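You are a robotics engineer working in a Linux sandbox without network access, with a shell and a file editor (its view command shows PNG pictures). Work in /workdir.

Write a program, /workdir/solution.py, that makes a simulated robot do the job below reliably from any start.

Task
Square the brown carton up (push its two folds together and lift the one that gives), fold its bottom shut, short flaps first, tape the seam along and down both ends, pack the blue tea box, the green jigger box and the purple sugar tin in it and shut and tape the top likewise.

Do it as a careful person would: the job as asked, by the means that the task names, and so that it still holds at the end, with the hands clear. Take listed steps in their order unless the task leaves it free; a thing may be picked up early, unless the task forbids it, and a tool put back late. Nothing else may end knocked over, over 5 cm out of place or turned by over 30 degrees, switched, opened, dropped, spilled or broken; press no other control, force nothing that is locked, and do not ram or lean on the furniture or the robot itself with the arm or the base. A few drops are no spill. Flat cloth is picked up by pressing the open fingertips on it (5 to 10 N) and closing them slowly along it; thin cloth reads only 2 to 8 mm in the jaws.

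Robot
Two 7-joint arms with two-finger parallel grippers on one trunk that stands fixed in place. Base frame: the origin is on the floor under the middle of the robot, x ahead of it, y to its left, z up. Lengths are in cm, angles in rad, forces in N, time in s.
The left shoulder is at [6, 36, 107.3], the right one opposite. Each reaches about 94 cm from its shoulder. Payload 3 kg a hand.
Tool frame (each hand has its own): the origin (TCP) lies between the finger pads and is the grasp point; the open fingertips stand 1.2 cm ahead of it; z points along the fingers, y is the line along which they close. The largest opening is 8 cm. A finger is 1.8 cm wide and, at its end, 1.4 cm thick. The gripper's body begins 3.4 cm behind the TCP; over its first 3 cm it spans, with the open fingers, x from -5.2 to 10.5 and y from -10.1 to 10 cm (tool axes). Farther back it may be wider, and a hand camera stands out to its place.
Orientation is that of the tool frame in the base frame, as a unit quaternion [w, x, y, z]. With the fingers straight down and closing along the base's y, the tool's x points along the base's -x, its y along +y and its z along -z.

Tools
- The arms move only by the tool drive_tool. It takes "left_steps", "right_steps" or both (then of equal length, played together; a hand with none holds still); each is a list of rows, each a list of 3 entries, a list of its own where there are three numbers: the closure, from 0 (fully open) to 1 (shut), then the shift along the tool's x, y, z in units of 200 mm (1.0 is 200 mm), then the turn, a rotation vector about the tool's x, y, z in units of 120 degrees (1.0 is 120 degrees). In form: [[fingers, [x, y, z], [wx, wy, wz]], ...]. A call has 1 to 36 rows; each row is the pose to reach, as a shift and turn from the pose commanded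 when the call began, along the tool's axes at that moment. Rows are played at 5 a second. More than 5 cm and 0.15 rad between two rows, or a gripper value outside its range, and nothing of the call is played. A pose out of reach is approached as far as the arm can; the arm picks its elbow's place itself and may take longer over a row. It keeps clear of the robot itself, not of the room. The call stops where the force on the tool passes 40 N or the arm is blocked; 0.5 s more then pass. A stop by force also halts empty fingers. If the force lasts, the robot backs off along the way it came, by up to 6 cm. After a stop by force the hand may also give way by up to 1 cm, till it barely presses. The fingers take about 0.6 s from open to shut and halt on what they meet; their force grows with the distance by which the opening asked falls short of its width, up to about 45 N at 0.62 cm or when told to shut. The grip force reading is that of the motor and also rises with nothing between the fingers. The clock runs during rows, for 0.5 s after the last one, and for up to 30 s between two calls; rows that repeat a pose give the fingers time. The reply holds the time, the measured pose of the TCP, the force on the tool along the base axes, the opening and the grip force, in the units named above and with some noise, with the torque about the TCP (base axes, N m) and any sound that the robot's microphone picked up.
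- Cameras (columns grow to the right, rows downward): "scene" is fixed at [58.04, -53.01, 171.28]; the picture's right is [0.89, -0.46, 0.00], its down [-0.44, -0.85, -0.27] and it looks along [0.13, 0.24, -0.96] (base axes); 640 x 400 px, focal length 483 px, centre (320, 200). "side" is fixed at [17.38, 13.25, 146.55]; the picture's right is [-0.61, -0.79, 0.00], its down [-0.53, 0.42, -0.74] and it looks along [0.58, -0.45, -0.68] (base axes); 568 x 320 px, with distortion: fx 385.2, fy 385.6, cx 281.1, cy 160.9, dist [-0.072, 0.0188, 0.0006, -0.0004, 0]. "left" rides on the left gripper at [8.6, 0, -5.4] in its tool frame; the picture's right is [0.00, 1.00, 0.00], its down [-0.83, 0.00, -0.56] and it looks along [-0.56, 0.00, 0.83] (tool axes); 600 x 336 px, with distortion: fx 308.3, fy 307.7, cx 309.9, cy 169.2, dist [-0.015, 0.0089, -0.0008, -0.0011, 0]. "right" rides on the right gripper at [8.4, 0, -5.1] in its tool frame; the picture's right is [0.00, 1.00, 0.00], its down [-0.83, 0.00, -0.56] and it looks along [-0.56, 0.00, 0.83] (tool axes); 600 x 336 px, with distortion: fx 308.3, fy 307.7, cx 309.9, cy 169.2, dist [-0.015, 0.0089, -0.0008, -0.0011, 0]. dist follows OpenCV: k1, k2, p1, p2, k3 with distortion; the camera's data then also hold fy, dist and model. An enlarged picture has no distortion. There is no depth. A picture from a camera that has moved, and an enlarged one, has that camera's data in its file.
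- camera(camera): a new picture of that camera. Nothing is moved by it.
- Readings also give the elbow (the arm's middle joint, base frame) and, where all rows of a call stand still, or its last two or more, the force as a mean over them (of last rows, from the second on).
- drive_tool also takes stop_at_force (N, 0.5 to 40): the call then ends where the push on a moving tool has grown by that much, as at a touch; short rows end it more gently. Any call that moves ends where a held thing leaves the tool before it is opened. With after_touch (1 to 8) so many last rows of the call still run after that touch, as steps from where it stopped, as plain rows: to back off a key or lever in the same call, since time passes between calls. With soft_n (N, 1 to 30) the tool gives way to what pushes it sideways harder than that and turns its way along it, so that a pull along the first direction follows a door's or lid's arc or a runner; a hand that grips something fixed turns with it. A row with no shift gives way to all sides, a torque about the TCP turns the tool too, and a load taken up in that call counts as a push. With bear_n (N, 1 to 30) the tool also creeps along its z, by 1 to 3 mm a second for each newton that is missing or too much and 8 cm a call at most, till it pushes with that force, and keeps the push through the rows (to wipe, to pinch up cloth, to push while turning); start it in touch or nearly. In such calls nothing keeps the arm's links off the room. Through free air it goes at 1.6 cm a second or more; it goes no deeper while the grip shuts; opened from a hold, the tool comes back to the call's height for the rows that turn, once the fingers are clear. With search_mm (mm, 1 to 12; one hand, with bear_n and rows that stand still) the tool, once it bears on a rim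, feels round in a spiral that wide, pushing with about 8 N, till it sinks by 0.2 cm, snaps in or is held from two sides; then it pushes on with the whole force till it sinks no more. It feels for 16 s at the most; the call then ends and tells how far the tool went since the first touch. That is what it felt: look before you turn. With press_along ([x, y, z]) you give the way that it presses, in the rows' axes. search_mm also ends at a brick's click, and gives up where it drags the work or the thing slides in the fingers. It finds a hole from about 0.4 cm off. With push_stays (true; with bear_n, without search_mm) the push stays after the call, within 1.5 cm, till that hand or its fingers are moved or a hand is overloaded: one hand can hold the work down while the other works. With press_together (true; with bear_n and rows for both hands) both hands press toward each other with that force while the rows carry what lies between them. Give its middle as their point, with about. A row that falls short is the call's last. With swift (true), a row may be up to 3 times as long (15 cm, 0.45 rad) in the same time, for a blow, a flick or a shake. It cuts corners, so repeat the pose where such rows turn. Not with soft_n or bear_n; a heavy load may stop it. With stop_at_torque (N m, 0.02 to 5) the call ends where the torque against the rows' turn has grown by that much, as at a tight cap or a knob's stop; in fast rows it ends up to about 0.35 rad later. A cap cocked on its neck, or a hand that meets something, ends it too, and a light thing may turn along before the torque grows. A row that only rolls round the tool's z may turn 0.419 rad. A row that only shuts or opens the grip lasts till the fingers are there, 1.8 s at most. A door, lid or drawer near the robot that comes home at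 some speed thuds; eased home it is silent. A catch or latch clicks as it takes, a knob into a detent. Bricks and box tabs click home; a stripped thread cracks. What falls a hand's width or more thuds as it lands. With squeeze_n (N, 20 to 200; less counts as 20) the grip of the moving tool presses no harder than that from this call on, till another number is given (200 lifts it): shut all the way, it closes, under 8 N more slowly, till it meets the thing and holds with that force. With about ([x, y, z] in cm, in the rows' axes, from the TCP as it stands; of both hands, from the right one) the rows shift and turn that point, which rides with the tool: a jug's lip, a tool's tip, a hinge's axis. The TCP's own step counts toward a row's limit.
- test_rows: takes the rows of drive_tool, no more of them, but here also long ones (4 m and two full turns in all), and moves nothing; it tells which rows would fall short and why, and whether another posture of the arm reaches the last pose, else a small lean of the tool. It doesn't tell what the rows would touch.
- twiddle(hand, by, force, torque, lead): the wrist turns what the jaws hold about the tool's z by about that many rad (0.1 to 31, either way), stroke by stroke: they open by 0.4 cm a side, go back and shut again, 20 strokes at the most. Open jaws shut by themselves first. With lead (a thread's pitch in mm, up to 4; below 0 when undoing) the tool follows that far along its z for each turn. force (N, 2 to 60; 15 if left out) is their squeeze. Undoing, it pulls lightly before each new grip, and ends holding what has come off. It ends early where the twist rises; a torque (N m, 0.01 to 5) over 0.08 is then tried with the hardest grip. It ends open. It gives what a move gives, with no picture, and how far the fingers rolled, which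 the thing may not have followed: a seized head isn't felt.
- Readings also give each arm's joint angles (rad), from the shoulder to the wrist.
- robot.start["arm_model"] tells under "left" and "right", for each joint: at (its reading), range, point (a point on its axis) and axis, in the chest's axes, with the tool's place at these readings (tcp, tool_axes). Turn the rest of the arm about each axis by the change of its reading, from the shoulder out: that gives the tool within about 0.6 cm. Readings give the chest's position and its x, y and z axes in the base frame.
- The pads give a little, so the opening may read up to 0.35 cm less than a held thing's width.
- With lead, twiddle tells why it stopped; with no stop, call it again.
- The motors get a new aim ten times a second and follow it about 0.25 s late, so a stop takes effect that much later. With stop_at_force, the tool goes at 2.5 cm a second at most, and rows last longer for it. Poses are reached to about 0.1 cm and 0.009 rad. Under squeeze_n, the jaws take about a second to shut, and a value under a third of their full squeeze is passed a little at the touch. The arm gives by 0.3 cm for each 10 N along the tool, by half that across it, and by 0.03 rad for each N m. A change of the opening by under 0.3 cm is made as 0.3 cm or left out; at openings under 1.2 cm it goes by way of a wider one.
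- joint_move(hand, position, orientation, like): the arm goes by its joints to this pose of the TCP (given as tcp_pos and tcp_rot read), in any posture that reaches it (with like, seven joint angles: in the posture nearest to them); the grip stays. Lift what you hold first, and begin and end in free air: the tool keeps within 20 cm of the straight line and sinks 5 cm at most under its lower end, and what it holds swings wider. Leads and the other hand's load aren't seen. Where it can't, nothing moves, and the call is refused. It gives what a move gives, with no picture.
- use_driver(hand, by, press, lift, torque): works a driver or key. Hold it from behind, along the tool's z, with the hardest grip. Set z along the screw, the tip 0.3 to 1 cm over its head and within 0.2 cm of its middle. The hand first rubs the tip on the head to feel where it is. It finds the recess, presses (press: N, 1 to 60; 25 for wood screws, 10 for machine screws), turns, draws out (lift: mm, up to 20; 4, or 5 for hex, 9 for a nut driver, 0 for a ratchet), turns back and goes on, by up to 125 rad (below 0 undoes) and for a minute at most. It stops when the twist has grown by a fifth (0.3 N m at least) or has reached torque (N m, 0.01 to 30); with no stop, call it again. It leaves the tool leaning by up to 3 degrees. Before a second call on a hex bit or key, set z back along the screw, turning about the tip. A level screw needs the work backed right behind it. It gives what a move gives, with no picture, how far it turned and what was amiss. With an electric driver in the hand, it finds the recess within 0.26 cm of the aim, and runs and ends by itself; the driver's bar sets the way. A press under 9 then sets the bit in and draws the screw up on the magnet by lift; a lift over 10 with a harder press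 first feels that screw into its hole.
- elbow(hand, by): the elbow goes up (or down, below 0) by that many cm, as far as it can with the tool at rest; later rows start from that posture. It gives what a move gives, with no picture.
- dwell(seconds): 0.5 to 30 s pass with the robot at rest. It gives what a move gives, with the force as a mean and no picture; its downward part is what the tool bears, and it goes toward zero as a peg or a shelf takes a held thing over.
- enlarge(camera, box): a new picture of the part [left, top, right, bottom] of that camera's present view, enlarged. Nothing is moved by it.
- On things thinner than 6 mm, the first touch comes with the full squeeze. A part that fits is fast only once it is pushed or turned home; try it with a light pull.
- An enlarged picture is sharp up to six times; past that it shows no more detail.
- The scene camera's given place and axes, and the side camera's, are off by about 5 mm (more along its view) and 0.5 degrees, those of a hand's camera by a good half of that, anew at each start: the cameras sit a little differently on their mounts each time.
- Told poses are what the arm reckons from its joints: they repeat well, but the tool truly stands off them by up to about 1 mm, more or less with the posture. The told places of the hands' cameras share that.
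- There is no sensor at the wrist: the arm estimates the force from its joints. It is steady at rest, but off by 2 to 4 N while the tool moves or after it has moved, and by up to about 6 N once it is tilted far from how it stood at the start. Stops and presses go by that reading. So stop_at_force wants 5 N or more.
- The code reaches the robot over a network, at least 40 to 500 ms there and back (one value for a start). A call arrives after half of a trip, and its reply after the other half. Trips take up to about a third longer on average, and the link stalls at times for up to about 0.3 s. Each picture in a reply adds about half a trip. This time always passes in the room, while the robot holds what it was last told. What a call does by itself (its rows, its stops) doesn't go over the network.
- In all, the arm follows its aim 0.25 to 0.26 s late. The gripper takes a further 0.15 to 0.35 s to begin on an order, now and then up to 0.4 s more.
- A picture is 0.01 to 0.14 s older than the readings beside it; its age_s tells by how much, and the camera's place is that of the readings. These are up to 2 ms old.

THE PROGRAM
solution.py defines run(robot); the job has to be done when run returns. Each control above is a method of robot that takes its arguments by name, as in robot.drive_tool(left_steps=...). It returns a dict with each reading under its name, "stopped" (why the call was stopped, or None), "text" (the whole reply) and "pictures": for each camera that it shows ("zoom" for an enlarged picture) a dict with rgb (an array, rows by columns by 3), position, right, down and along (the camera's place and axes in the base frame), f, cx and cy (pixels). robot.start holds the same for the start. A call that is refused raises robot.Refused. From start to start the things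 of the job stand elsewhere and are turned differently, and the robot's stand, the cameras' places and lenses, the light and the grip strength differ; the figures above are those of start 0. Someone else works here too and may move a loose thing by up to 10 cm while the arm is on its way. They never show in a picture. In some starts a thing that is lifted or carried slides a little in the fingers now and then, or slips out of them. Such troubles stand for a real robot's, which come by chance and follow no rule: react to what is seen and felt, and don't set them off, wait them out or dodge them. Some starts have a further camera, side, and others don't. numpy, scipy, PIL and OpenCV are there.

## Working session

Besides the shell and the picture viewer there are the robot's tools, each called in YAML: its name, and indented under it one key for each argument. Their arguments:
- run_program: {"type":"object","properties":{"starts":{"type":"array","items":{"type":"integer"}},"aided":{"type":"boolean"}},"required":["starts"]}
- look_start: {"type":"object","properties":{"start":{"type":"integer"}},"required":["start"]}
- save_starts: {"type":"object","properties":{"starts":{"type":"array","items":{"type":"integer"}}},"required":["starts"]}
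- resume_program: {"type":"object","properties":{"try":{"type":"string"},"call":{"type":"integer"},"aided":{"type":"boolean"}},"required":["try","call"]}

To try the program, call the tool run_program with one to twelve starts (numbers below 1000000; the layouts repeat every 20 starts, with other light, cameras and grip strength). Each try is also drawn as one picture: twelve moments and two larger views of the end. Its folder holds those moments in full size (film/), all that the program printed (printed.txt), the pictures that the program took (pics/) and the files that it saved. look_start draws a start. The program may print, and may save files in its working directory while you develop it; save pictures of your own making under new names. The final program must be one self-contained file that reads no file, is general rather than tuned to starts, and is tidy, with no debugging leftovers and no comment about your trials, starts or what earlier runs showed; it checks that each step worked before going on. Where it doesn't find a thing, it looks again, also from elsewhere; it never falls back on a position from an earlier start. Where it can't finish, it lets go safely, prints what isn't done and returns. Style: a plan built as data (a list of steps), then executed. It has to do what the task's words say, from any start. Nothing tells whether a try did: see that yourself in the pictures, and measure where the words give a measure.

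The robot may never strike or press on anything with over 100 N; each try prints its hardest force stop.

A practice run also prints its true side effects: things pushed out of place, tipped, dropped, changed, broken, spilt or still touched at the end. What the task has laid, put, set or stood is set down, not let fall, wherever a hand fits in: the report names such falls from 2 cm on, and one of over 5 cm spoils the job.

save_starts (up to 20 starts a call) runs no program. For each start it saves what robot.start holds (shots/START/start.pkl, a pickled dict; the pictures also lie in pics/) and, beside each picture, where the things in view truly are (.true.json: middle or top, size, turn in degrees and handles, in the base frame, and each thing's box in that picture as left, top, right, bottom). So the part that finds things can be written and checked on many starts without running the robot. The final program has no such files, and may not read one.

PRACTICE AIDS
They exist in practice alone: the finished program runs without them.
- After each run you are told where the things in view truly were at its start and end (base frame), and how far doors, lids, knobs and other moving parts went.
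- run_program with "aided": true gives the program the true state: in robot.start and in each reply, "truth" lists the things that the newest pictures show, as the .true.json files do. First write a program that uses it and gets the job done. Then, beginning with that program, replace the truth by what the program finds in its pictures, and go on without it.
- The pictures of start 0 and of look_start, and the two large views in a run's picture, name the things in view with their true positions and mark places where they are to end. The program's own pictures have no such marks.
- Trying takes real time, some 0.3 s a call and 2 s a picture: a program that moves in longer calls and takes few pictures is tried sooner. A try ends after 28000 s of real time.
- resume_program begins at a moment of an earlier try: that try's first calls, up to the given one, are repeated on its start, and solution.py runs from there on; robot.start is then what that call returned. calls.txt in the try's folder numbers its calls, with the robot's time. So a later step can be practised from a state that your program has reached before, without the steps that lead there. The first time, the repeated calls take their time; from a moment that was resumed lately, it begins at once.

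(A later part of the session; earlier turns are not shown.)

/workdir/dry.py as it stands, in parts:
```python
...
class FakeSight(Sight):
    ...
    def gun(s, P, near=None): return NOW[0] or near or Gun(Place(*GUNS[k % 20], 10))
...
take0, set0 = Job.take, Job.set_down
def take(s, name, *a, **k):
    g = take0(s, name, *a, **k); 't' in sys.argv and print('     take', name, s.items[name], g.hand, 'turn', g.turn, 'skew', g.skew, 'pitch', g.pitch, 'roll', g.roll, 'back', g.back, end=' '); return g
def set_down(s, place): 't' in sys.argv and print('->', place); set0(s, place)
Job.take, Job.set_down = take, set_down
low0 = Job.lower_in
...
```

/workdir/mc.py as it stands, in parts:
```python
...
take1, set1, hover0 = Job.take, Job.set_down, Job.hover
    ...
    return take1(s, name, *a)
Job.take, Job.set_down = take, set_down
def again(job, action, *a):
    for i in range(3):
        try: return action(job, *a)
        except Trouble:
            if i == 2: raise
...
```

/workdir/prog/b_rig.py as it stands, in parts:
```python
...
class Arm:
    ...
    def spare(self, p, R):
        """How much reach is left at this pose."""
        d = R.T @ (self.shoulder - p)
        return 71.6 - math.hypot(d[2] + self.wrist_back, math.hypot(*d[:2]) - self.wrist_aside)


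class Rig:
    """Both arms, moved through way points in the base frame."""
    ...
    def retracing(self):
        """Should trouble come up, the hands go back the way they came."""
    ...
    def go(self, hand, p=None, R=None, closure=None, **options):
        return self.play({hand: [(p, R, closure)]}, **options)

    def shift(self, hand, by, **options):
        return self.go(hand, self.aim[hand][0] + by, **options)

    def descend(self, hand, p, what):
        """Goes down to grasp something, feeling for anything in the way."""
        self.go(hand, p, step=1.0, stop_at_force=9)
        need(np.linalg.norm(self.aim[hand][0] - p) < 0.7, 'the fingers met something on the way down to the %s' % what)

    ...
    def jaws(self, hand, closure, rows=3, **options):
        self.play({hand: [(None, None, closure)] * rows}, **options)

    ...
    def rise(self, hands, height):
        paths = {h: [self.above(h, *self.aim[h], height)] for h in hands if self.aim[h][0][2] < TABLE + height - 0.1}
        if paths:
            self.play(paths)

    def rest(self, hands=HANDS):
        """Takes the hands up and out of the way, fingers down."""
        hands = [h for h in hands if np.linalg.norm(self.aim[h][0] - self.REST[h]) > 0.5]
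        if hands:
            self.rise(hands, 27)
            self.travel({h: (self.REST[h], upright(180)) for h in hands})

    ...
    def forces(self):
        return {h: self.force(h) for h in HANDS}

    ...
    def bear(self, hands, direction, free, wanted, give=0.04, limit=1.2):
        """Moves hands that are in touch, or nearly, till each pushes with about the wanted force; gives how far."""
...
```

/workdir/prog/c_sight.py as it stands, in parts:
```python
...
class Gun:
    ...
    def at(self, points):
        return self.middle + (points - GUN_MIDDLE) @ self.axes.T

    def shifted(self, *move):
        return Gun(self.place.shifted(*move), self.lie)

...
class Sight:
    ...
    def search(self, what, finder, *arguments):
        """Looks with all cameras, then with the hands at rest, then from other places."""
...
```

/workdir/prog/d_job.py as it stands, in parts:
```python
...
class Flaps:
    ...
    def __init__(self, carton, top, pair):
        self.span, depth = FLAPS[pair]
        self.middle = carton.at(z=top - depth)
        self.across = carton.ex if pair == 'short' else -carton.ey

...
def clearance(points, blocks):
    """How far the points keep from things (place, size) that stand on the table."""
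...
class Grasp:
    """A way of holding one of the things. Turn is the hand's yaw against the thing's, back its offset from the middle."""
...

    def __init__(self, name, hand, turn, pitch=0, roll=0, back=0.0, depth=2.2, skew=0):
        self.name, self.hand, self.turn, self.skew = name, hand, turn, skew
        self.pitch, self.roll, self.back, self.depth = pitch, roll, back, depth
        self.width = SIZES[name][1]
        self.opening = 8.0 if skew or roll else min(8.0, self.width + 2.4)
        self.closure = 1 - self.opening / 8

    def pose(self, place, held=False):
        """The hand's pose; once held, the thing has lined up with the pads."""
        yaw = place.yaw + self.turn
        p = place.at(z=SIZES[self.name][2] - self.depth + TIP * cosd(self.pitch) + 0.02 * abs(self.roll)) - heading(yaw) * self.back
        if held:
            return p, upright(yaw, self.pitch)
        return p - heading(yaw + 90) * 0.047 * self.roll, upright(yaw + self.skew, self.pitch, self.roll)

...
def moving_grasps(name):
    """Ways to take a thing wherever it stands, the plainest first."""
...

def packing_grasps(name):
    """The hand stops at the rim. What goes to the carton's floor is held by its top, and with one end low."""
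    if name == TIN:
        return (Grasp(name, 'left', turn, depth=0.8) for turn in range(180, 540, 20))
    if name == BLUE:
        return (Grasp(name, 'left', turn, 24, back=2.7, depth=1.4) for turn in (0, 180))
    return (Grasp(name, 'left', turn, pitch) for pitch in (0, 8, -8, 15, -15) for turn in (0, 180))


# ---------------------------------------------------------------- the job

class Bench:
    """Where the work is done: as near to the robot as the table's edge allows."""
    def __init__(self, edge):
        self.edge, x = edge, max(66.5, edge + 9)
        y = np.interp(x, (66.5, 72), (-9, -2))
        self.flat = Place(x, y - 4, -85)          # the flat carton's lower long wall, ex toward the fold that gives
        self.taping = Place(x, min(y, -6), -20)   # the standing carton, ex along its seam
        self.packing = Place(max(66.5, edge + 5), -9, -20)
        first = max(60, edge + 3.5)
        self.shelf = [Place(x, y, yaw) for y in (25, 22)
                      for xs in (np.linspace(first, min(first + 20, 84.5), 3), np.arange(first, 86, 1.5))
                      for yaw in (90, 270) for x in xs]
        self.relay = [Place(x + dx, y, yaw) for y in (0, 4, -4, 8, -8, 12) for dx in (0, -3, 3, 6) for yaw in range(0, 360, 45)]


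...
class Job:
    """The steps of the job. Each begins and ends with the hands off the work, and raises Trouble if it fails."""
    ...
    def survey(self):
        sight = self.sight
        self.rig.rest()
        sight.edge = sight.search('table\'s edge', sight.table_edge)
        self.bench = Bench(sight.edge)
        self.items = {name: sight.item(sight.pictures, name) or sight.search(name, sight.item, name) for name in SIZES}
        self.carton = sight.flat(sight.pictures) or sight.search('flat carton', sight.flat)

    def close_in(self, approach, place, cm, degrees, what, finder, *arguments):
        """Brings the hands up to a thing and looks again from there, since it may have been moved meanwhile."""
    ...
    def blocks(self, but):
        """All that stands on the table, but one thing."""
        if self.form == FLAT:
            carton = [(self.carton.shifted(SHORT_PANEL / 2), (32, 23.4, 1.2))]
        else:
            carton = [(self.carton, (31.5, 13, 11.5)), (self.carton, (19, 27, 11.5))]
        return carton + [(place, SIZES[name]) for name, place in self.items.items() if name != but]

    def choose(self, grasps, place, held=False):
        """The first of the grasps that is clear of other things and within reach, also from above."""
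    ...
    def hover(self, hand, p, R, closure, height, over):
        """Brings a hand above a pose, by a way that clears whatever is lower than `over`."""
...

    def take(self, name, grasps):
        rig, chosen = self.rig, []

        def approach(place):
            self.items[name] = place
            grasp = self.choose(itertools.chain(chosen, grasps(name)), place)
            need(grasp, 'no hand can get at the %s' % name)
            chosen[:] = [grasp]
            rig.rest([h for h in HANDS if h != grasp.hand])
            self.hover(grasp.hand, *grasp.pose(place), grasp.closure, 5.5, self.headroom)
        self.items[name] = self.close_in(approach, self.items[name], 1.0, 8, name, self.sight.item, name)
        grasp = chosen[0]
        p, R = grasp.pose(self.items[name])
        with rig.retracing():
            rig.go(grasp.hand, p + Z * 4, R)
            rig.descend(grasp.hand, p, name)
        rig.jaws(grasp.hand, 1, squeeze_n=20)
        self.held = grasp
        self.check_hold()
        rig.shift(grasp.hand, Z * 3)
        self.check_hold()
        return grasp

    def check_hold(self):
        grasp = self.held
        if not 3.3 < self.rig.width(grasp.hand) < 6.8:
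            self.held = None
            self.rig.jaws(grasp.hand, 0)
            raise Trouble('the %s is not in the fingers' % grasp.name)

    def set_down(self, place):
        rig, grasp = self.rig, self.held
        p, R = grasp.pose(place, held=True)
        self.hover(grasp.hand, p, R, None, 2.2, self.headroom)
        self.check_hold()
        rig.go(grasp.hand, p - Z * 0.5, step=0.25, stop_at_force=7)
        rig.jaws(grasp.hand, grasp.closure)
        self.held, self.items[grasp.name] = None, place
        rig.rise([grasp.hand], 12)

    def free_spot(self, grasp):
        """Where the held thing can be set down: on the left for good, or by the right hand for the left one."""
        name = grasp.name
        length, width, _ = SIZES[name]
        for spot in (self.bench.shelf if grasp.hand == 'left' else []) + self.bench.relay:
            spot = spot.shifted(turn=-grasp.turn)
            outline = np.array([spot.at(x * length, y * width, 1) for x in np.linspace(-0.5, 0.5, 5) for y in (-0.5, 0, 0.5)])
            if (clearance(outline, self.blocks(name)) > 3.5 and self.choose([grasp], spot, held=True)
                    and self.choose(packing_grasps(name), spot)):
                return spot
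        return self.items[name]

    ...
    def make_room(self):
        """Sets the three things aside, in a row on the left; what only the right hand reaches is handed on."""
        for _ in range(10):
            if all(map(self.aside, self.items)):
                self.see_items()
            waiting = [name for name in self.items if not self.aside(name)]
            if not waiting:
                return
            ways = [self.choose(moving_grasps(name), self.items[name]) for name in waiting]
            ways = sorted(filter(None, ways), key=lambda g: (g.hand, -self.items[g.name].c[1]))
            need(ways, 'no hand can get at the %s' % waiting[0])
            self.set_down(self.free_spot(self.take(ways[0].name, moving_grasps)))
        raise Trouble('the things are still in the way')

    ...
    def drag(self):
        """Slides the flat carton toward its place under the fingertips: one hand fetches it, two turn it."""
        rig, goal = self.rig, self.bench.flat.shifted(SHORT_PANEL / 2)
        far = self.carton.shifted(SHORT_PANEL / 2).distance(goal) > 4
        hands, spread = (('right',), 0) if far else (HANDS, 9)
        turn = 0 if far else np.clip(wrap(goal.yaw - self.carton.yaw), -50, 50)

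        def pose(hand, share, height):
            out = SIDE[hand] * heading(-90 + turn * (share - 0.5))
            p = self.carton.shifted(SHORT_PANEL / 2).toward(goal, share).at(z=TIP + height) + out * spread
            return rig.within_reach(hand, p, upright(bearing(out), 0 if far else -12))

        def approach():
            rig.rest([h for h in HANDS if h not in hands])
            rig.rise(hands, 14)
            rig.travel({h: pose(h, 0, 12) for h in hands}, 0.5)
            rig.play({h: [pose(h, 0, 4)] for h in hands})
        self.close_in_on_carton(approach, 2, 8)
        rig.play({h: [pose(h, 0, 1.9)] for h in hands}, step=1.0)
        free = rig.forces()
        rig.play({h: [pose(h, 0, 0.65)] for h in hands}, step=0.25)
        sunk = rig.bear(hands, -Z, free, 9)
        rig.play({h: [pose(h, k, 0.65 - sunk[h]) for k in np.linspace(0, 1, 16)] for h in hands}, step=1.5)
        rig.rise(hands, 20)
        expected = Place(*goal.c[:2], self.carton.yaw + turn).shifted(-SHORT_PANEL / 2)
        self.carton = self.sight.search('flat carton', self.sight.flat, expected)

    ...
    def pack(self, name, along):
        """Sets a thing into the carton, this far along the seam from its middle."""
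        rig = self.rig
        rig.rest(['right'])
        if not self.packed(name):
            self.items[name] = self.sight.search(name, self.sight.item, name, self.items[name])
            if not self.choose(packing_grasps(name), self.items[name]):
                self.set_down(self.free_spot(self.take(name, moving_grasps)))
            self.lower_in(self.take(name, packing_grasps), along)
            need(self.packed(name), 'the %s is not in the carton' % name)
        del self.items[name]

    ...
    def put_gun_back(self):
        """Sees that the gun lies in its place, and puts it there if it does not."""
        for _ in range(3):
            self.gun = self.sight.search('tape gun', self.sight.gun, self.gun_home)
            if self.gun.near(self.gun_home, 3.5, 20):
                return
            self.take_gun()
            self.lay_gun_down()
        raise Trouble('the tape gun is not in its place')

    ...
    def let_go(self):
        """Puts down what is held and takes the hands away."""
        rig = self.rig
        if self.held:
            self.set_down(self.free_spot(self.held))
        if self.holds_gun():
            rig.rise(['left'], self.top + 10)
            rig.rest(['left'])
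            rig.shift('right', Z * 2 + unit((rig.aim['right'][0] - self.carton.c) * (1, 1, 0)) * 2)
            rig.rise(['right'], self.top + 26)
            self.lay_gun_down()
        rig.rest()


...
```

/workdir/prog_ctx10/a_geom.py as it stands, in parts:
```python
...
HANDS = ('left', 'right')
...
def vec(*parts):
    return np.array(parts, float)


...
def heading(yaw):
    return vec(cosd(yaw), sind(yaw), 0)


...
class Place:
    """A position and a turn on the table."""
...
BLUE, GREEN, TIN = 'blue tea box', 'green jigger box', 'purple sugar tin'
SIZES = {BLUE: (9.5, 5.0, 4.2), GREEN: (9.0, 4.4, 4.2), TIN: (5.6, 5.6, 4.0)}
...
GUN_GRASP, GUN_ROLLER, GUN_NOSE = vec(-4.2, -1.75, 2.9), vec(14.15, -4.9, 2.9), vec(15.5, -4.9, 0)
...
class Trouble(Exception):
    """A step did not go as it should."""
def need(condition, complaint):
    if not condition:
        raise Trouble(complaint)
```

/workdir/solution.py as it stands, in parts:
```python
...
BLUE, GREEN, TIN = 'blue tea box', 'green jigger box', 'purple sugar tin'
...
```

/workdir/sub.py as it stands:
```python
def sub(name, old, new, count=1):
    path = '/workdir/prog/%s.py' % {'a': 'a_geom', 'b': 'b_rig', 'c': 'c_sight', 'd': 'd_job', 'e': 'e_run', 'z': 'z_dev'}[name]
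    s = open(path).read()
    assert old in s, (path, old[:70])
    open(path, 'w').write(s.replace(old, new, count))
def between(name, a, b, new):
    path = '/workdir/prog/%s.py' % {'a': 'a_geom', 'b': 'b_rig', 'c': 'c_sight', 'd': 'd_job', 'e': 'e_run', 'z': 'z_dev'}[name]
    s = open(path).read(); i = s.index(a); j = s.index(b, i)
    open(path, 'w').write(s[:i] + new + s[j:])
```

```bash
cd /workdir && python3 - <<'E'
from sub import *
sub('d', """        return (Grasp(name, 'left', turn, 24, back=2.7, depth=1.4) for turn in (0, 180))
    return (Grasp(name, 'left', turn, pitch) for pitch in (0, 8, -8, 15, -15) for turn in (0, 180))""",
"""        return (Grasp(name, 'left', turn, 24, roll, back=2.7, depth=1.4) for roll in (0, -6, 6) for turn in (0, 180))
    return (Grasp(name, 'left', turn, pitch, roll) for pitch in (0, 8, -8, 15, -15) for roll in (0, -6, 6) for turn in (0, 180))""")
sub('d', """        first = max(60, edge + 3.5)""", """        first = max(60, edge + 3.2)""")
sub('d', """min(first + 20, 84.5), 3), np.arange(first, 86, 1.5))""", """min(first + 20, 83.7), 3), np.arange(first, 86, 1.0))""")
sub('d', """    def set_down(self, place):
        rig, grasp = self.rig, self.held
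        p, R = grasp.pose(place, held=True)
""", """    def set_down(self):
        \"\"\"Sets the held thing on a free spot, or else back where it was.\"\"\"
        rig, grasp = self.rig, self.held
        spot = self.free_spot(grasp)
        place = spot or self.items[grasp.name]
        p, R = grasp.pose(place, held=spot is not None)
""")
sub('d', """                return spot
        return self.items[name]""", """                return spot
        return None""")
sub('d', """            self.set_down(self.free_spot(self.take(ways[0].name, moving_grasps)))""", """            self.take(ways[0].name, moving_grasps)
            self.set_down()""")
sub('d', """                self.set_down(self.free_spot(self.take(name, moving_grasps)))""", """                self.take(name, moving_grasps)
                self.set_down()""")
sub('d', """            self.set_down(self.free_spot(self.held))""", """            self.set_down()""")
s = open('dry.py').read()
s = s.replace("def set_down(s, place): 't' in sys.argv and print('->', place); set0(s, place)", "def set_down(s): n = s.held.name; set0(s); 't' in sys.argv and print('->', s.items[n])")
open('dry.py', 'w').write(s)
s = open('mc.py').read()
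s = s.replace("def set_down(s, place):\n    name = s.held.name; set1(s, place);", "def set_down(s):\n    name = s.held.name; set1(s); place = s.items[name];")
open('mc.py', 'w').write(s)
E
(python3 mc.py 0 30 15 2>&1 | cut -c1-330 | tail -20) & (python3 mc.py 0 8 2>&1 | cut -c1-330 | tail -20); wait
```

```text
13 15 when 5 moves 2 no hand can get at the green jigger box ['again', 'make_room', 'soft_need']  {'blue': (74.70, 25.00, -90.0 deg), 'gree': (88.70, -4.87, 108.1 deg), 'purp': (65.70, 25.00, 90.0 deg)}
14 15 when 2 moves 2 no hand can get at the green jigger box ['again', 'make_room', 'soft_need']  {'blue': (74.70, 25.00, -90.0 deg), 'gree': (88.66, -6.13, 107.3 deg), 'purp': (65.70, 25.00, 90.0 deg)}
29 15 when 5 moves 2 no hand can get at the green jigger box ['again', 'make_room', 'soft_need']  {'blue': (74.70, 25.00, -90.0 deg), 'gree': (88.76, -5.63, 105.2 deg), 'purp': (65.70, 25.00, 90.0 deg)}
3 of 30 moves [ 0  0  0  4 22  1]
1 8 when 2 moves 2 no hand can get at the green jigger box ['again', 'make_room', 'soft_need']  {'blue': (60.00, 25.00, 90.0 deg), 'gree': (90.97, 1.35, -50.0 deg), 'purp': (80.00, 25.00, -30.0 deg)}
6 5 when 5 moves 4 no hand can get at the blue tea box ['again', 'pack', 'take', 'take']  {'blue': (73.71, 25.12, 87.2 deg), 'gree': (80.54, 24.60, 89.1 deg), 'purp': (60.17, 24.57, 90.0 deg)}
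2 of 160 moves [  0   0   0 117  41   1]
```

```bash
cd /workdir && python3 - <<'E'
from sub import *
sub('d', """    def __init__(self, name, hand, turn, pitch=0, roll=0, back=0.0, depth=2.2, skew=0):
        self.name, self.hand, self.turn, self.skew = name, hand, turn, skew
        self.pitch, self.roll, self.back, self.depth = pitch, roll, back, depth
        self.width = SIZES[name][1]
        self.opening = 8.0 if skew or roll else min(8.0, self.width + 2.4)
""", """    def __init__(self, name, hand, turn, pitch=0, roll=0, back=0.0, depth=2.2, skew=0):
        self.name, self.hand, self.turn, self.skew = name, hand, turn, skew
        self.pitch, self.roll, self.back, self.depth = pitch, roll, back, depth
        self.opening = 1.4 if depth == 0 else 8.0 if skew or roll else min(8.0, SIZES[name][1] + 2.4)
""")
sub('d', """def packing_grasps(name):""", """def touches(name):
    \"\"\"Ways to put the fingertips on top of a thing.\"\"\"
    return (Grasp(name, hand, turn, pitch, back=back, depth=0)
            for pitch, back in ((0, 0), (12, 0), (24, 0), (24, 0.8), (32, 0.8)) for hand in HANDS for turn in range(0, 360, 15))


def packing_grasps(name):""")
between('d', "    def take(self, name, grasps):", "    def check_hold(self):", '''    def reach_for(self, name, grasps):
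        """Brings a hand over a thing, ready for the first of the grasps that will do, and gives that grasp."""
        chosen = []

        def approach(place):
            self.items[name] = place
            grasp = self.choose(itertools.chain(chosen, grasps(name)), place)
            need(grasp, 'no hand can get at the %s' % name)
            chosen[:] = [grasp]
            self.rig.rest([h for h in HANDS if h != grasp.hand])
            self.hover(grasp.hand, *grasp.pose(place), grasp.closure, 5.5, self.headroom)
        self.items[name] = self.close_in(approach, self.items[name], 1.0, 8, name, self.sight.item, name)
        return chosen[0]

    def take(self, name, grasps):
        rig, grasp = self.rig, self.reach_for(name, grasps)
        p, R = grasp.pose(self.items[name])
        with rig.retracing():
            rig.go(grasp.hand, p + Z * 4, R)
            rig.descend(grasp.hand, p, name)
        rig.jaws(grasp.hand, 1, squeeze_n=20)
        self.held = grasp
        self.check_hold()
        rig.shift(grasp.hand, Z * 3)
        self.check_hold()
        return grasp

    def room(self, name, place):
        """How far a thing would keep from all else, there."""
        length, width, _ = SIZES[name]
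        outline = [place.at(x * length, y * width, 1) for x in np.linspace(-0.5, 0.5, 5) for y in (-0.5, 0, 0.5)]
        return clearance(np.array(outline), self.blocks(name))

    def slide(self, name):
        """Slides a thing that no hand can grasp to a freer and nearer place."""
        rig, touch = self.rig, self.reach_for(name, touches)
        place = self.items[name]
        p, R = touch.pose(place)

        def merit(way):
            *passing, last = (Place(*(place.c + way * share)[:2], place.yaw) for share in (0.3, 0.6, 1))
            possible = (all(self.room(name, spot) > 0 for spot in passing) and rig.arm[touch.hand].spare(p + way, R) > 0.5
                        and last.c[0] > self.bench.edge + 3 and last.c[1] < 30)
            return possible, min(self.room(name, last), 3.5) - 0.1 * last.c[0]
        way = max((heading(yaw) * 6 for yaw in range(0, 360, 15)), key=merit)
        need(merit(way)[0], 'the %s is hemmed in' % name)
        rig.go(touch.hand, p + Z * 2, R)
        rig.drag(touch.hand, p, way, 7)
        rig.rise([touch.hand], 12)
        self.items[name] = self.sight.search(name, self.sight.item, name, Place(*(place.c + way)[:2], place.yaw))

    def move_item(self, name):
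        if self.choose(moving_grasps(name), self.items[name]):
            self.take(name, moving_grasps)
            self.set_down()
        else:
            self.slide(name)

''')
between('d', "        name = grasp.name\n        length, width, _ = SIZES[name]", "                return spot", '''        name = grasp.name
        for spot in (self.bench.shelf if grasp.hand == 'left' else []) + self.bench.relay:
            spot = spot.shifted(turn=-grasp.turn)
            if self.room(name, spot) > 3.5 and self.choose([grasp], spot, held=True) and self.choose(packing_grasps(name), spot):
''')
between('d', "            ways = sorted(filter(None, ways)", "        raise Trouble('the things are still", '''            ways = sorted(filter(None, ways), key=lambda g: (g.hand, -self.items[g.name].c[1]))
            self.move_item(ways[0].name if ways else waiting[0])
''')
sub('d', """            if not self.choose(packing_grasps(name), self.items[name]):
                self.take(name, moving_grasps)
                self.set_down()
""", """            for _ in range(3):
                if not self.choose(packing_grasps(name), self.items[name]):
                    self.move_item(name)
""")
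sub('d', """        free = rig.forces()
        rig.go('right', p - Z * 1.5, step=0.25, stop_at_force=7)
        rig.bear(['right'], -Z, free, 10)
        rig.shift('right', (vec(max(68, self.bench.edge + 8), -50, 0) - self.gun.at(GUN_GRASP)) * (1, 1, 0), step=1.0)
""", """        rig.drag('right', p, (vec(max(68, self.bench.edge + 8), -50, 0) - self.gun.at(GUN_GRASP)) * (1, 1, 0), 10)
""")
open('prog/b_rig.py', 'a').write('''
    def drag(self, hand, p, by, force):
        """Presses the fingertips on what is expected at p, and draws it along."""
        free = self.forces()
        self.go(hand, p - Z * 1.5, step=0.25, stop_at_force=7)
        self.bear([hand], -Z, free, force)
        self.shift(hand, by, step=1.0)
''')
s = open('mc.py').read()
s = s.replace("Job.take, Job.set_down = take, set_down", """Job.take, Job.set_down = take, set_down
drag0 = Rig.drag
def drag(s, hand, p, by, force):
    drag0(s, hand, p, by, force); name = min(TRUE, key=lambda n: np.linalg.norm(TRUE[n].c - p)); t = TRUE[name]; TRUE[name] = Place(*(t.c + by * .9)[:2], t.yaw + rng.normal(0, 5)); MOVES[0] += 1; print('   slid', name, t, np.round(by, 1), hand)
Rig.drag = drag""")
open('mc.py', 'w').write(s)
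E
grep -n "grasp.width\|\.width\b" prog/d_job.py | head; (python3 mc.py 0 60 15 2>&1 | cut -c1-330 | tail -20) & (python3 mc.py 0 8 2>&1 | cut -c1-330 | tail -20); wait
```

```text
302:        if not 3.3 < self.rig.width(grasp.hand) < 6.8:
521:            need(0.1 < rig.width('right') < 0.8, 'the flap is not in the fingers')
684:        width = rig.width('left')
719:        return self.held is None and self.rig.closure['right'] == 1 and self.rig.width('right') > 1.5
741:            need(abs(rig.width('right') - HANDLE_WIDTH) < 0.5, 'the handle is not between the fingers')
   slid green jigger box (88.00, -5.90, 106.0 deg) [-6.  0.  0.] right
   slid green jigger box (88.00, -5.90, 106.0 deg) [-6.  0.  0.] right
   slid green jigger box (88.00, -5.90, 106.0 deg) [-6.  0.  0.] right
30 15 when 2 moves 30 the things are still in the way ['again', 'make_room']  {'blue': (75.92, 22.64, 89.8 deg), 'gree': (71.50, 0.00, 0.0 deg), 'purp': (66.08, 25.20, 90.0 deg)}
37 15 when 2 moves 30 the things are still in the way ['again', 'make_room']  {'blue': (71.50, 0.00, 0.0 deg), 'gree': (83.36, 24.79, 94.5 deg), 'purp': (66.61, 25.29, 90.0 deg)}
39 15 when 2 moves 11 no hand can get at the blue tea box ['again', 'pack', 'take', 'take']  {'blue': (71.31, 23.30, -106.2 deg), 'gree': (82.92, 24.37, 91.0 deg), 'purp': (65.87, 24.98, 90.0 deg)}
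   slid green jigger box (88.00, -5.90, 106.0 deg) [-6.  0.  0.] right
   slid green jigger box (88.00, -5.90, 106.0 deg) [-6.  0.  0.] right
   slid green jigger box (88.00, -5.90, 106.0 deg) [-6.  0.  0.] right
56 15 when 2 moves 30 the things are still in the way ['again', 'make_room']  {'blue': (71.50, 0.00, 0.0 deg), 'gree': (83.35, 25.55, 90.8 deg), 'purp': (66.28, 24.76, 90.0 deg)}
4 of 60 moves [ 0  0  0  4 51  2]
1 8 when 2 moves 2 no hand can get at the green jigger box ['again', 'make_room', 'move_item', 'slide']  {'blue': (60.00, 25.00, 90.0 deg), 'gree': (90.97, 1.35, -50.0 deg), 'purp': (80.00, 25.00, -30.0 deg)}
   slid blue tea box (73.44, 25.48, 85.7 deg) [-4.2  4.2  0. ] left
1 of 160 moves [  0   0   0 117  41   1]
```

```bash
cd /workdir && python3 - <<'E'
from sub import *
between('d', "    def __init__(self, name, hand, turn, pitch=0", "        self.closure = 1 - self.opening / 8", '''    def __init__(self, name, hand, turn, pitch=0, roll=0, back=0.0, depth=2.2, skew=0, slack=2.4):
        self.name, self.hand, self.turn, self.skew = name, hand, turn, skew
        self.pitch, self.roll, self.back, self.depth = pitch, roll, back, depth
        self.opening = min(8.0, SIZES[name][1] + slack + 0.12 * abs(skew) + 0.1 * abs(roll))
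''')
sub('d', "back=back, depth=0)", "back=back, depth=0, slack=-3.2)")
between('d', "    if name == TIN:\n        return (Grasp(name, 'left', turn, depth=0.8)", "\n\n# ---------------------------------------------------------------- the job", '''    if name == TIN:
        ways = [(turn, 0, 0, 0, 0.8) for turn in range(180, 540, 20)]
    elif name == BLUE:
        ways = [(turn, 24, roll, 2.7, 1.4) for roll in (0, -6, 6) for turn in (0, 180)]
    else:
        ways = [(turn, pitch, roll) for pitch in (0, 8, -8, 15, -15) for roll in (0, -6, 6) for turn in (0, 180)]
    return (Grasp(name, 'left', *way, slack=slack) for slack in (2.4, 1.4) for way in ways)
''')
between('d', "        name = grasp.name\n        for spot in (self.bench.shelf", "        return None\n\n    def aside", '''        name = grasp.name
        for spots, room in [(self.bench.shelf, 3.5), (self.bench.shelf, 2.8)] * (grasp.hand == 'left') + [(self.bench.relay, 3.5)]:
            for spot in (spot.shifted(turn=-grasp.turn) for spot in spots):
                if self.room(name, spot) > room and self.choose([grasp], spot, held=True) and self.choose(packing_grasps(name), spot):
                    return spot
''')
E
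(python3 mc.py 0 70 15 2>&1 | cut -c1-330 | tail -20) & (python3 mc.py 8 18 2>&1 | cut -c1-330 | tail -20); wait
```

```text
   slid green jigger box (88.00, -5.90, 106.0 deg) [-6.  0.  0.] right
   slid green jigger box (88.00, -5.90, 106.0 deg) [-6.  0.  0.] right
   slid green jigger box (88.00, -5.90, 106.0 deg) [-6.  0.  0.] right
37 15 when 2 moves 30 the things are still in the way ['again', 'make_room']  {'blue': (71.50, 0.00, 0.0 deg), 'gree': (83.36, 24.79, 94.5 deg), 'purp': (66.61, 25.29, 90.0 deg)}
   slid green jigger box (88.00, -5.90, 106.0 deg) [-6.  0.  0.] right
   slid green jigger box (88.00, -5.90, 106.0 deg) [-6.  0.  0.] right
   slid green jigger box (88.00, -5.90, 106.0 deg) [-6.  0.  0.] right
   slid green jigger box (88.00, -5.90, 106.0 deg) [-6.  0.  0.] right
   slid green jigger box (88.00, -5.90, 106.0 deg) [-6.  0.  0.] right
1 of 70 moves [ 0  0  0  4 64  1]
   slid green jigger box (88.00, -5.90, 106.0 deg) [-6.  0.  0.] right
   slid green jigger box (88.00, -5.90, 106.0 deg) [-6.  0.  0.] right
15 18 when 1 moves 2 no hand can get at the purple sugar tin ['again', 'make_room', 'move_item', 'slide']  {'blue': (60.00, 25.00, 90.0 deg), 'gree': (70.00, 25.00, 90.0 deg), 'purp': (88.44, -0.07, 0.1 deg)}
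1 of 200 moves [  0   0   0 148  51]
```

```bash
cd /workdir && sed -i 's/np.arange(first, 86, 1.0))/np.arange(first, 86, 0.5))/' prog/d_job.py && (python3 dry.py 0 15 2>&1 | cut -c1-200) & (cd /workdir; sleep 1; python3 dry.py gun 2>&1 | cut -c1-220 | tail -12); wait; cat exp.py
cat > /workdir/src/x4.py <<'E'

def run(robot):
    job = Job(robot); job.survey()
    for name in (GREEN, TIN, BLUE):
        a = job.items[name]
        try: job.slide(name); print(name, a, '->', job.items[name])
        except Trouble as e: print(name, e)
    job.rig.rest()
E
cd /workdir && python3 exp.py src/x4.py && tail -12 solution.py
```

```text
START 0
  calls 321 rows 2708
START 15
  16 fold the top's s: spare 0.1 right 538
  calls 330 rows 2921
0 of 150
"""exp.py FILE: solution.py = program + z_dev helpers + FILE's run()"""
import sys, subprocess
subprocess.run(['./build'] + sys.argv[2:])
open('solution.py', 'a').write('\n\n' + open(sys.argv[1]).read())
    if DROPS: drops(job, robot, DROPS)
    if INSPECT and isinstance(job.form, Standing): inspect(job)



def run(robot):
    job = Job(robot); job.survey()
    for name in (GREEN, TIN, BLUE):
        a = job.items[name]
        try: job.slide(name); print(name, a, '->', job.items[name])
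        except Trouble as e: print(name, e)
    job.rig.rest()
```

run_program:
  starts: [15,8]

```text
start 15: the program ran to its end; ended at 106 s after 59 calls; force stops 0; side effects: none; picture: runs/077_start15/film.png
truly, at the start (base frame, cm): brown carton middle [73.8, -23.4, 74.2], turned -97.0 degrees; blue tea box middle [77.0, -6.0, 76.1], turned -69.0 degrees; brown carton inside top [69.3, -22.8, 80.8], turned -97.0 degrees; green jigger box middle [88.0, -5.9, 76.1], turned 106.0 degrees; purple sugar tin middle [81.1, 13.5, 76.0], turned -109.0 degrees; brown carton back bottom flap middle [63.8, -35.2, 75.0], turned to 0.0 degrees (shut 90.0, open 0.0); brown carton front bottom flap middle [65.4, -22.3, 74.2], turned to 0.0 degrees (shut 90.0, open 0.0); brown carton left bottom flap middle [66.2, -19.4, 74.8], turned to 0.0 degrees (shut 90.0, open 0.0); brown carton back wall middle [72.1, -36.2, 75.0], turned to 178.0 degrees (shut 90.0, open 0.0); brown carton right wall middle [71.7, -39.3, 74.4], turned to 2.0 degrees (shut 90.0, open 0.0); brown carton left wall middle [74.1, -20.4, 74.8], turned to 2.0 degrees (shut 90.0, open 0.0); brown carton back top flap middle [80.4, -37.3, 75.0], turned to 0.0 degrees (shut 90.0, open 0.0); brown carton front top flap middle [82.1, -24.4, 74.2], turned to 0.0 degrees (shut 90.0, open 0.0); brown carton left top flap middle [82.1, -21.4, 74.8], turned to 0.0 degrees (shut 90.0, open 0.0)
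truly, at the end (base frame, cm): brown carton middle [73.8, -23.4, 74.2], turned -97.0 degrees; blue tea box middle [71.6, -4.5, 76.1], turned -70.0 degrees; brown carton inside top [69.3, -22.8, 80.8], turned -97.0 degrees; green jigger box middle [85.0, -0.7, 76.1], turned 107.0 degrees; purple sugar tin middle [75.4, 13.5, 76.0], turned -109.0 degrees; brown carton right bottom flap middle [63.8, -38.2, 74.4], turned to -0.0 degrees (shut 90.0, open 0.0); brown carton back bottom flap middle [63.8, -35.2, 75.0], turned to 0.0 degrees (shut 90.0, open 0.0); brown carton right wall middle [71.7, -39.3, 74.4], turned to 2.0 degrees (shut 90.0, open 0.0); brown carton back wall middle [72.1, -36.2, 75.0], turned to 178.0 degrees (shut 90.0, open 0.0)
truly, parts that move: brown carton back bottom flap turns from 90 (shut) to 0 (open) degrees: 0 at the start, 0 to 0 on the way, 0 at the end; brown carton front bottom flap turns from 90 (shut) to 0 (open) degrees: 0 at the start, 0 to 0 on the way, 0 at the end; brown carton left bottom flap turns from 90 (shut) to 0 (open) degrees: 0 at the start, 0 to 0 on the way, 0 at the end; brown carton back wall turns from 90 (shut) to 0 (open) degrees: 178 at the start, 178 to 178 on the way, 178 at the end; brown carton right wall turns from 90 (shut) to 0 (open) degrees: 2 at the start, 2 to 2 on the way, 2 at the end; brown carton left wall turns from 90 (shut) to 0 (open) degrees: 2 at the start, 2 to 2 on the way, 2 at the end; brown carton back top flap turns from 90 (shut) to 0 (open) degrees: 0 at the start, 0 to 0 on the way, 0 at the end; brown carton front top flap turns from 90 (shut) to 0 (open) degrees: 0 at the start, 0 to 0 on the way, 0 at the end
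green jigger box (88.07, -6.21, 101.0 deg) -> (84.97, -0.53, 106.5 deg)
purple sugar tin (81.00, 13.06, 0.0 deg) -> (75.31, 13.81, 0.0 deg)
blue tea box (77.01, -5.75, 112.0 deg) -> (71.47, -4.29, 110.5 deg)

start 8: the program ran to its end; ended at 89 s after 69 calls; force stops 0; side effects: none; picture: runs/077_start8/film.png
truly, at the start (base frame, cm): brown carton middle [76.7, -31.5, 74.2], turned -109.0 degrees; blue tea box middle [60.1, 6.9, 76.1], turned 59.0 degrees; brown carton inside top [72.5, -30.0, 80.8], turned -109.0 degrees; green jigger box middle [87.5, 4.1, 76.1], turned -60.0 degrees; purple sugar tin middle [73.9, -13.9, 76.0], turned 5.0 degrees; brown carton back bottom flap middle [64.5, -41.0, 75.0], turned to 0.0 degrees (shut 90.0, open 0.0); brown carton right bottom flap middle [63.9, -43.9, 74.4], turned to -0.0 degrees (shut 90.0, open 0.0); brown carton right wall middle [71.5, -46.6, 74.4], turned to 2.0 degrees (shut 90.0, open 0.0); brown carton back wall middle [72.5, -43.7, 75.0], turned to 178.0 degrees (shut 90.0, open 0.0); brown carton front bottom flap middle [68.8, -28.7, 74.2], turned to 0.0 degrees (shut 90.0, open 0.0); brown carton left bottom flap middle [70.2, -26.0, 74.8], turned to 0.0 degrees (shut 90.0, open 0.0); brown carton back top flap middle [80.4, -46.5, 75.0], turned to 0.0 degrees (shut 90.0, open 0.0); brown carton left wall middle [77.7, -28.6, 74.8], turned to 2.0 degrees (shut 90.0, open 0.0); teal tape gun middle [75.0, -65.1, 76.9], turned 10.0 degrees
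truly, at the end (base frame, cm): blue tea box middle [56.4, 10.6, 76.1], turned 59.0 degrees; brown carton inside top [72.5, -30.0, 80.8], turned -109.0 degrees; green jigger box middle [75.1, -1.6, 76.1], turned -52.0 degrees; purple sugar tin middle [68.7, -10.9, 76.0], turned 5.0 degrees; brown carton right bottom flap middle [63.9, -43.9, 74.4], turned to -0.0 degrees (shut 90.0, open 0.0); brown carton back bottom flap middle [64.5, -41.0, 75.0], turned to 0.0 degrees (shut 90.0, open 0.0); brown carton right wall middle [71.5, -46.6, 74.4], turned to 2.0 degrees (shut 90.0, open 0.0); brown carton back wall middle [72.5, -43.7, 75.0], turned to 178.0 degrees (shut 90.0, open 0.0); brown carton front bottom flap middle [68.8, -28.7, 74.2], turned to 0.0 degrees (shut 90.0, open 0.0)
truly, parts that move: brown carton back bottom flap turns from 90 (shut) to 0 (open) degrees: 0 at the start, 0 to 0 on the way, 0 at the end; brown carton right bottom flap turns from 90 (shut) to 0 (open) degrees: -0 at the start, -0 to -0 on the way, -0 at the end; brown carton right wall turns from 90 (shut) to 0 (open) degrees: 2 at the start, 2 to 2 on the way, 2 at the end; brown carton back wall turns from 90 (shut) to 0 (open) degrees: 178 at the start, 178 to 178 on the way, 178 at the end; brown carton front bottom flap turns from 90 (shut) to 0 (open) degrees: 0 at the start, 0 to 0 on the way, 0 at the end; brown carton left bottom flap turns from 90 (shut) to 0 (open) degrees: 0 at the start, 0 to 0 on the way, 0 at the end; brown carton back top flap turns from 90 (shut) to 0 (open) degrees: 0 at the start, 0 to 0 on the way, 0 at the end; brown carton left wall turns from 90 (shut) to 0 (open) degrees: 2 at the start, 2 to 2 on the way, 2 at the end
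green jigger box (87.83, 4.12, 121.5 deg) -> (74.95, -1.78, 128.0 deg)
purple sugar tin (74.19, -13.50, 0.0 deg) -> (69.18, -11.00, 0.0 deg)
blue tea box (60.29, 7.32, 57.5 deg) -> (56.58, 10.46, 59.5 deg)
```

```bash
cd /workdir
./build inspect
```

```text
(no output)
```

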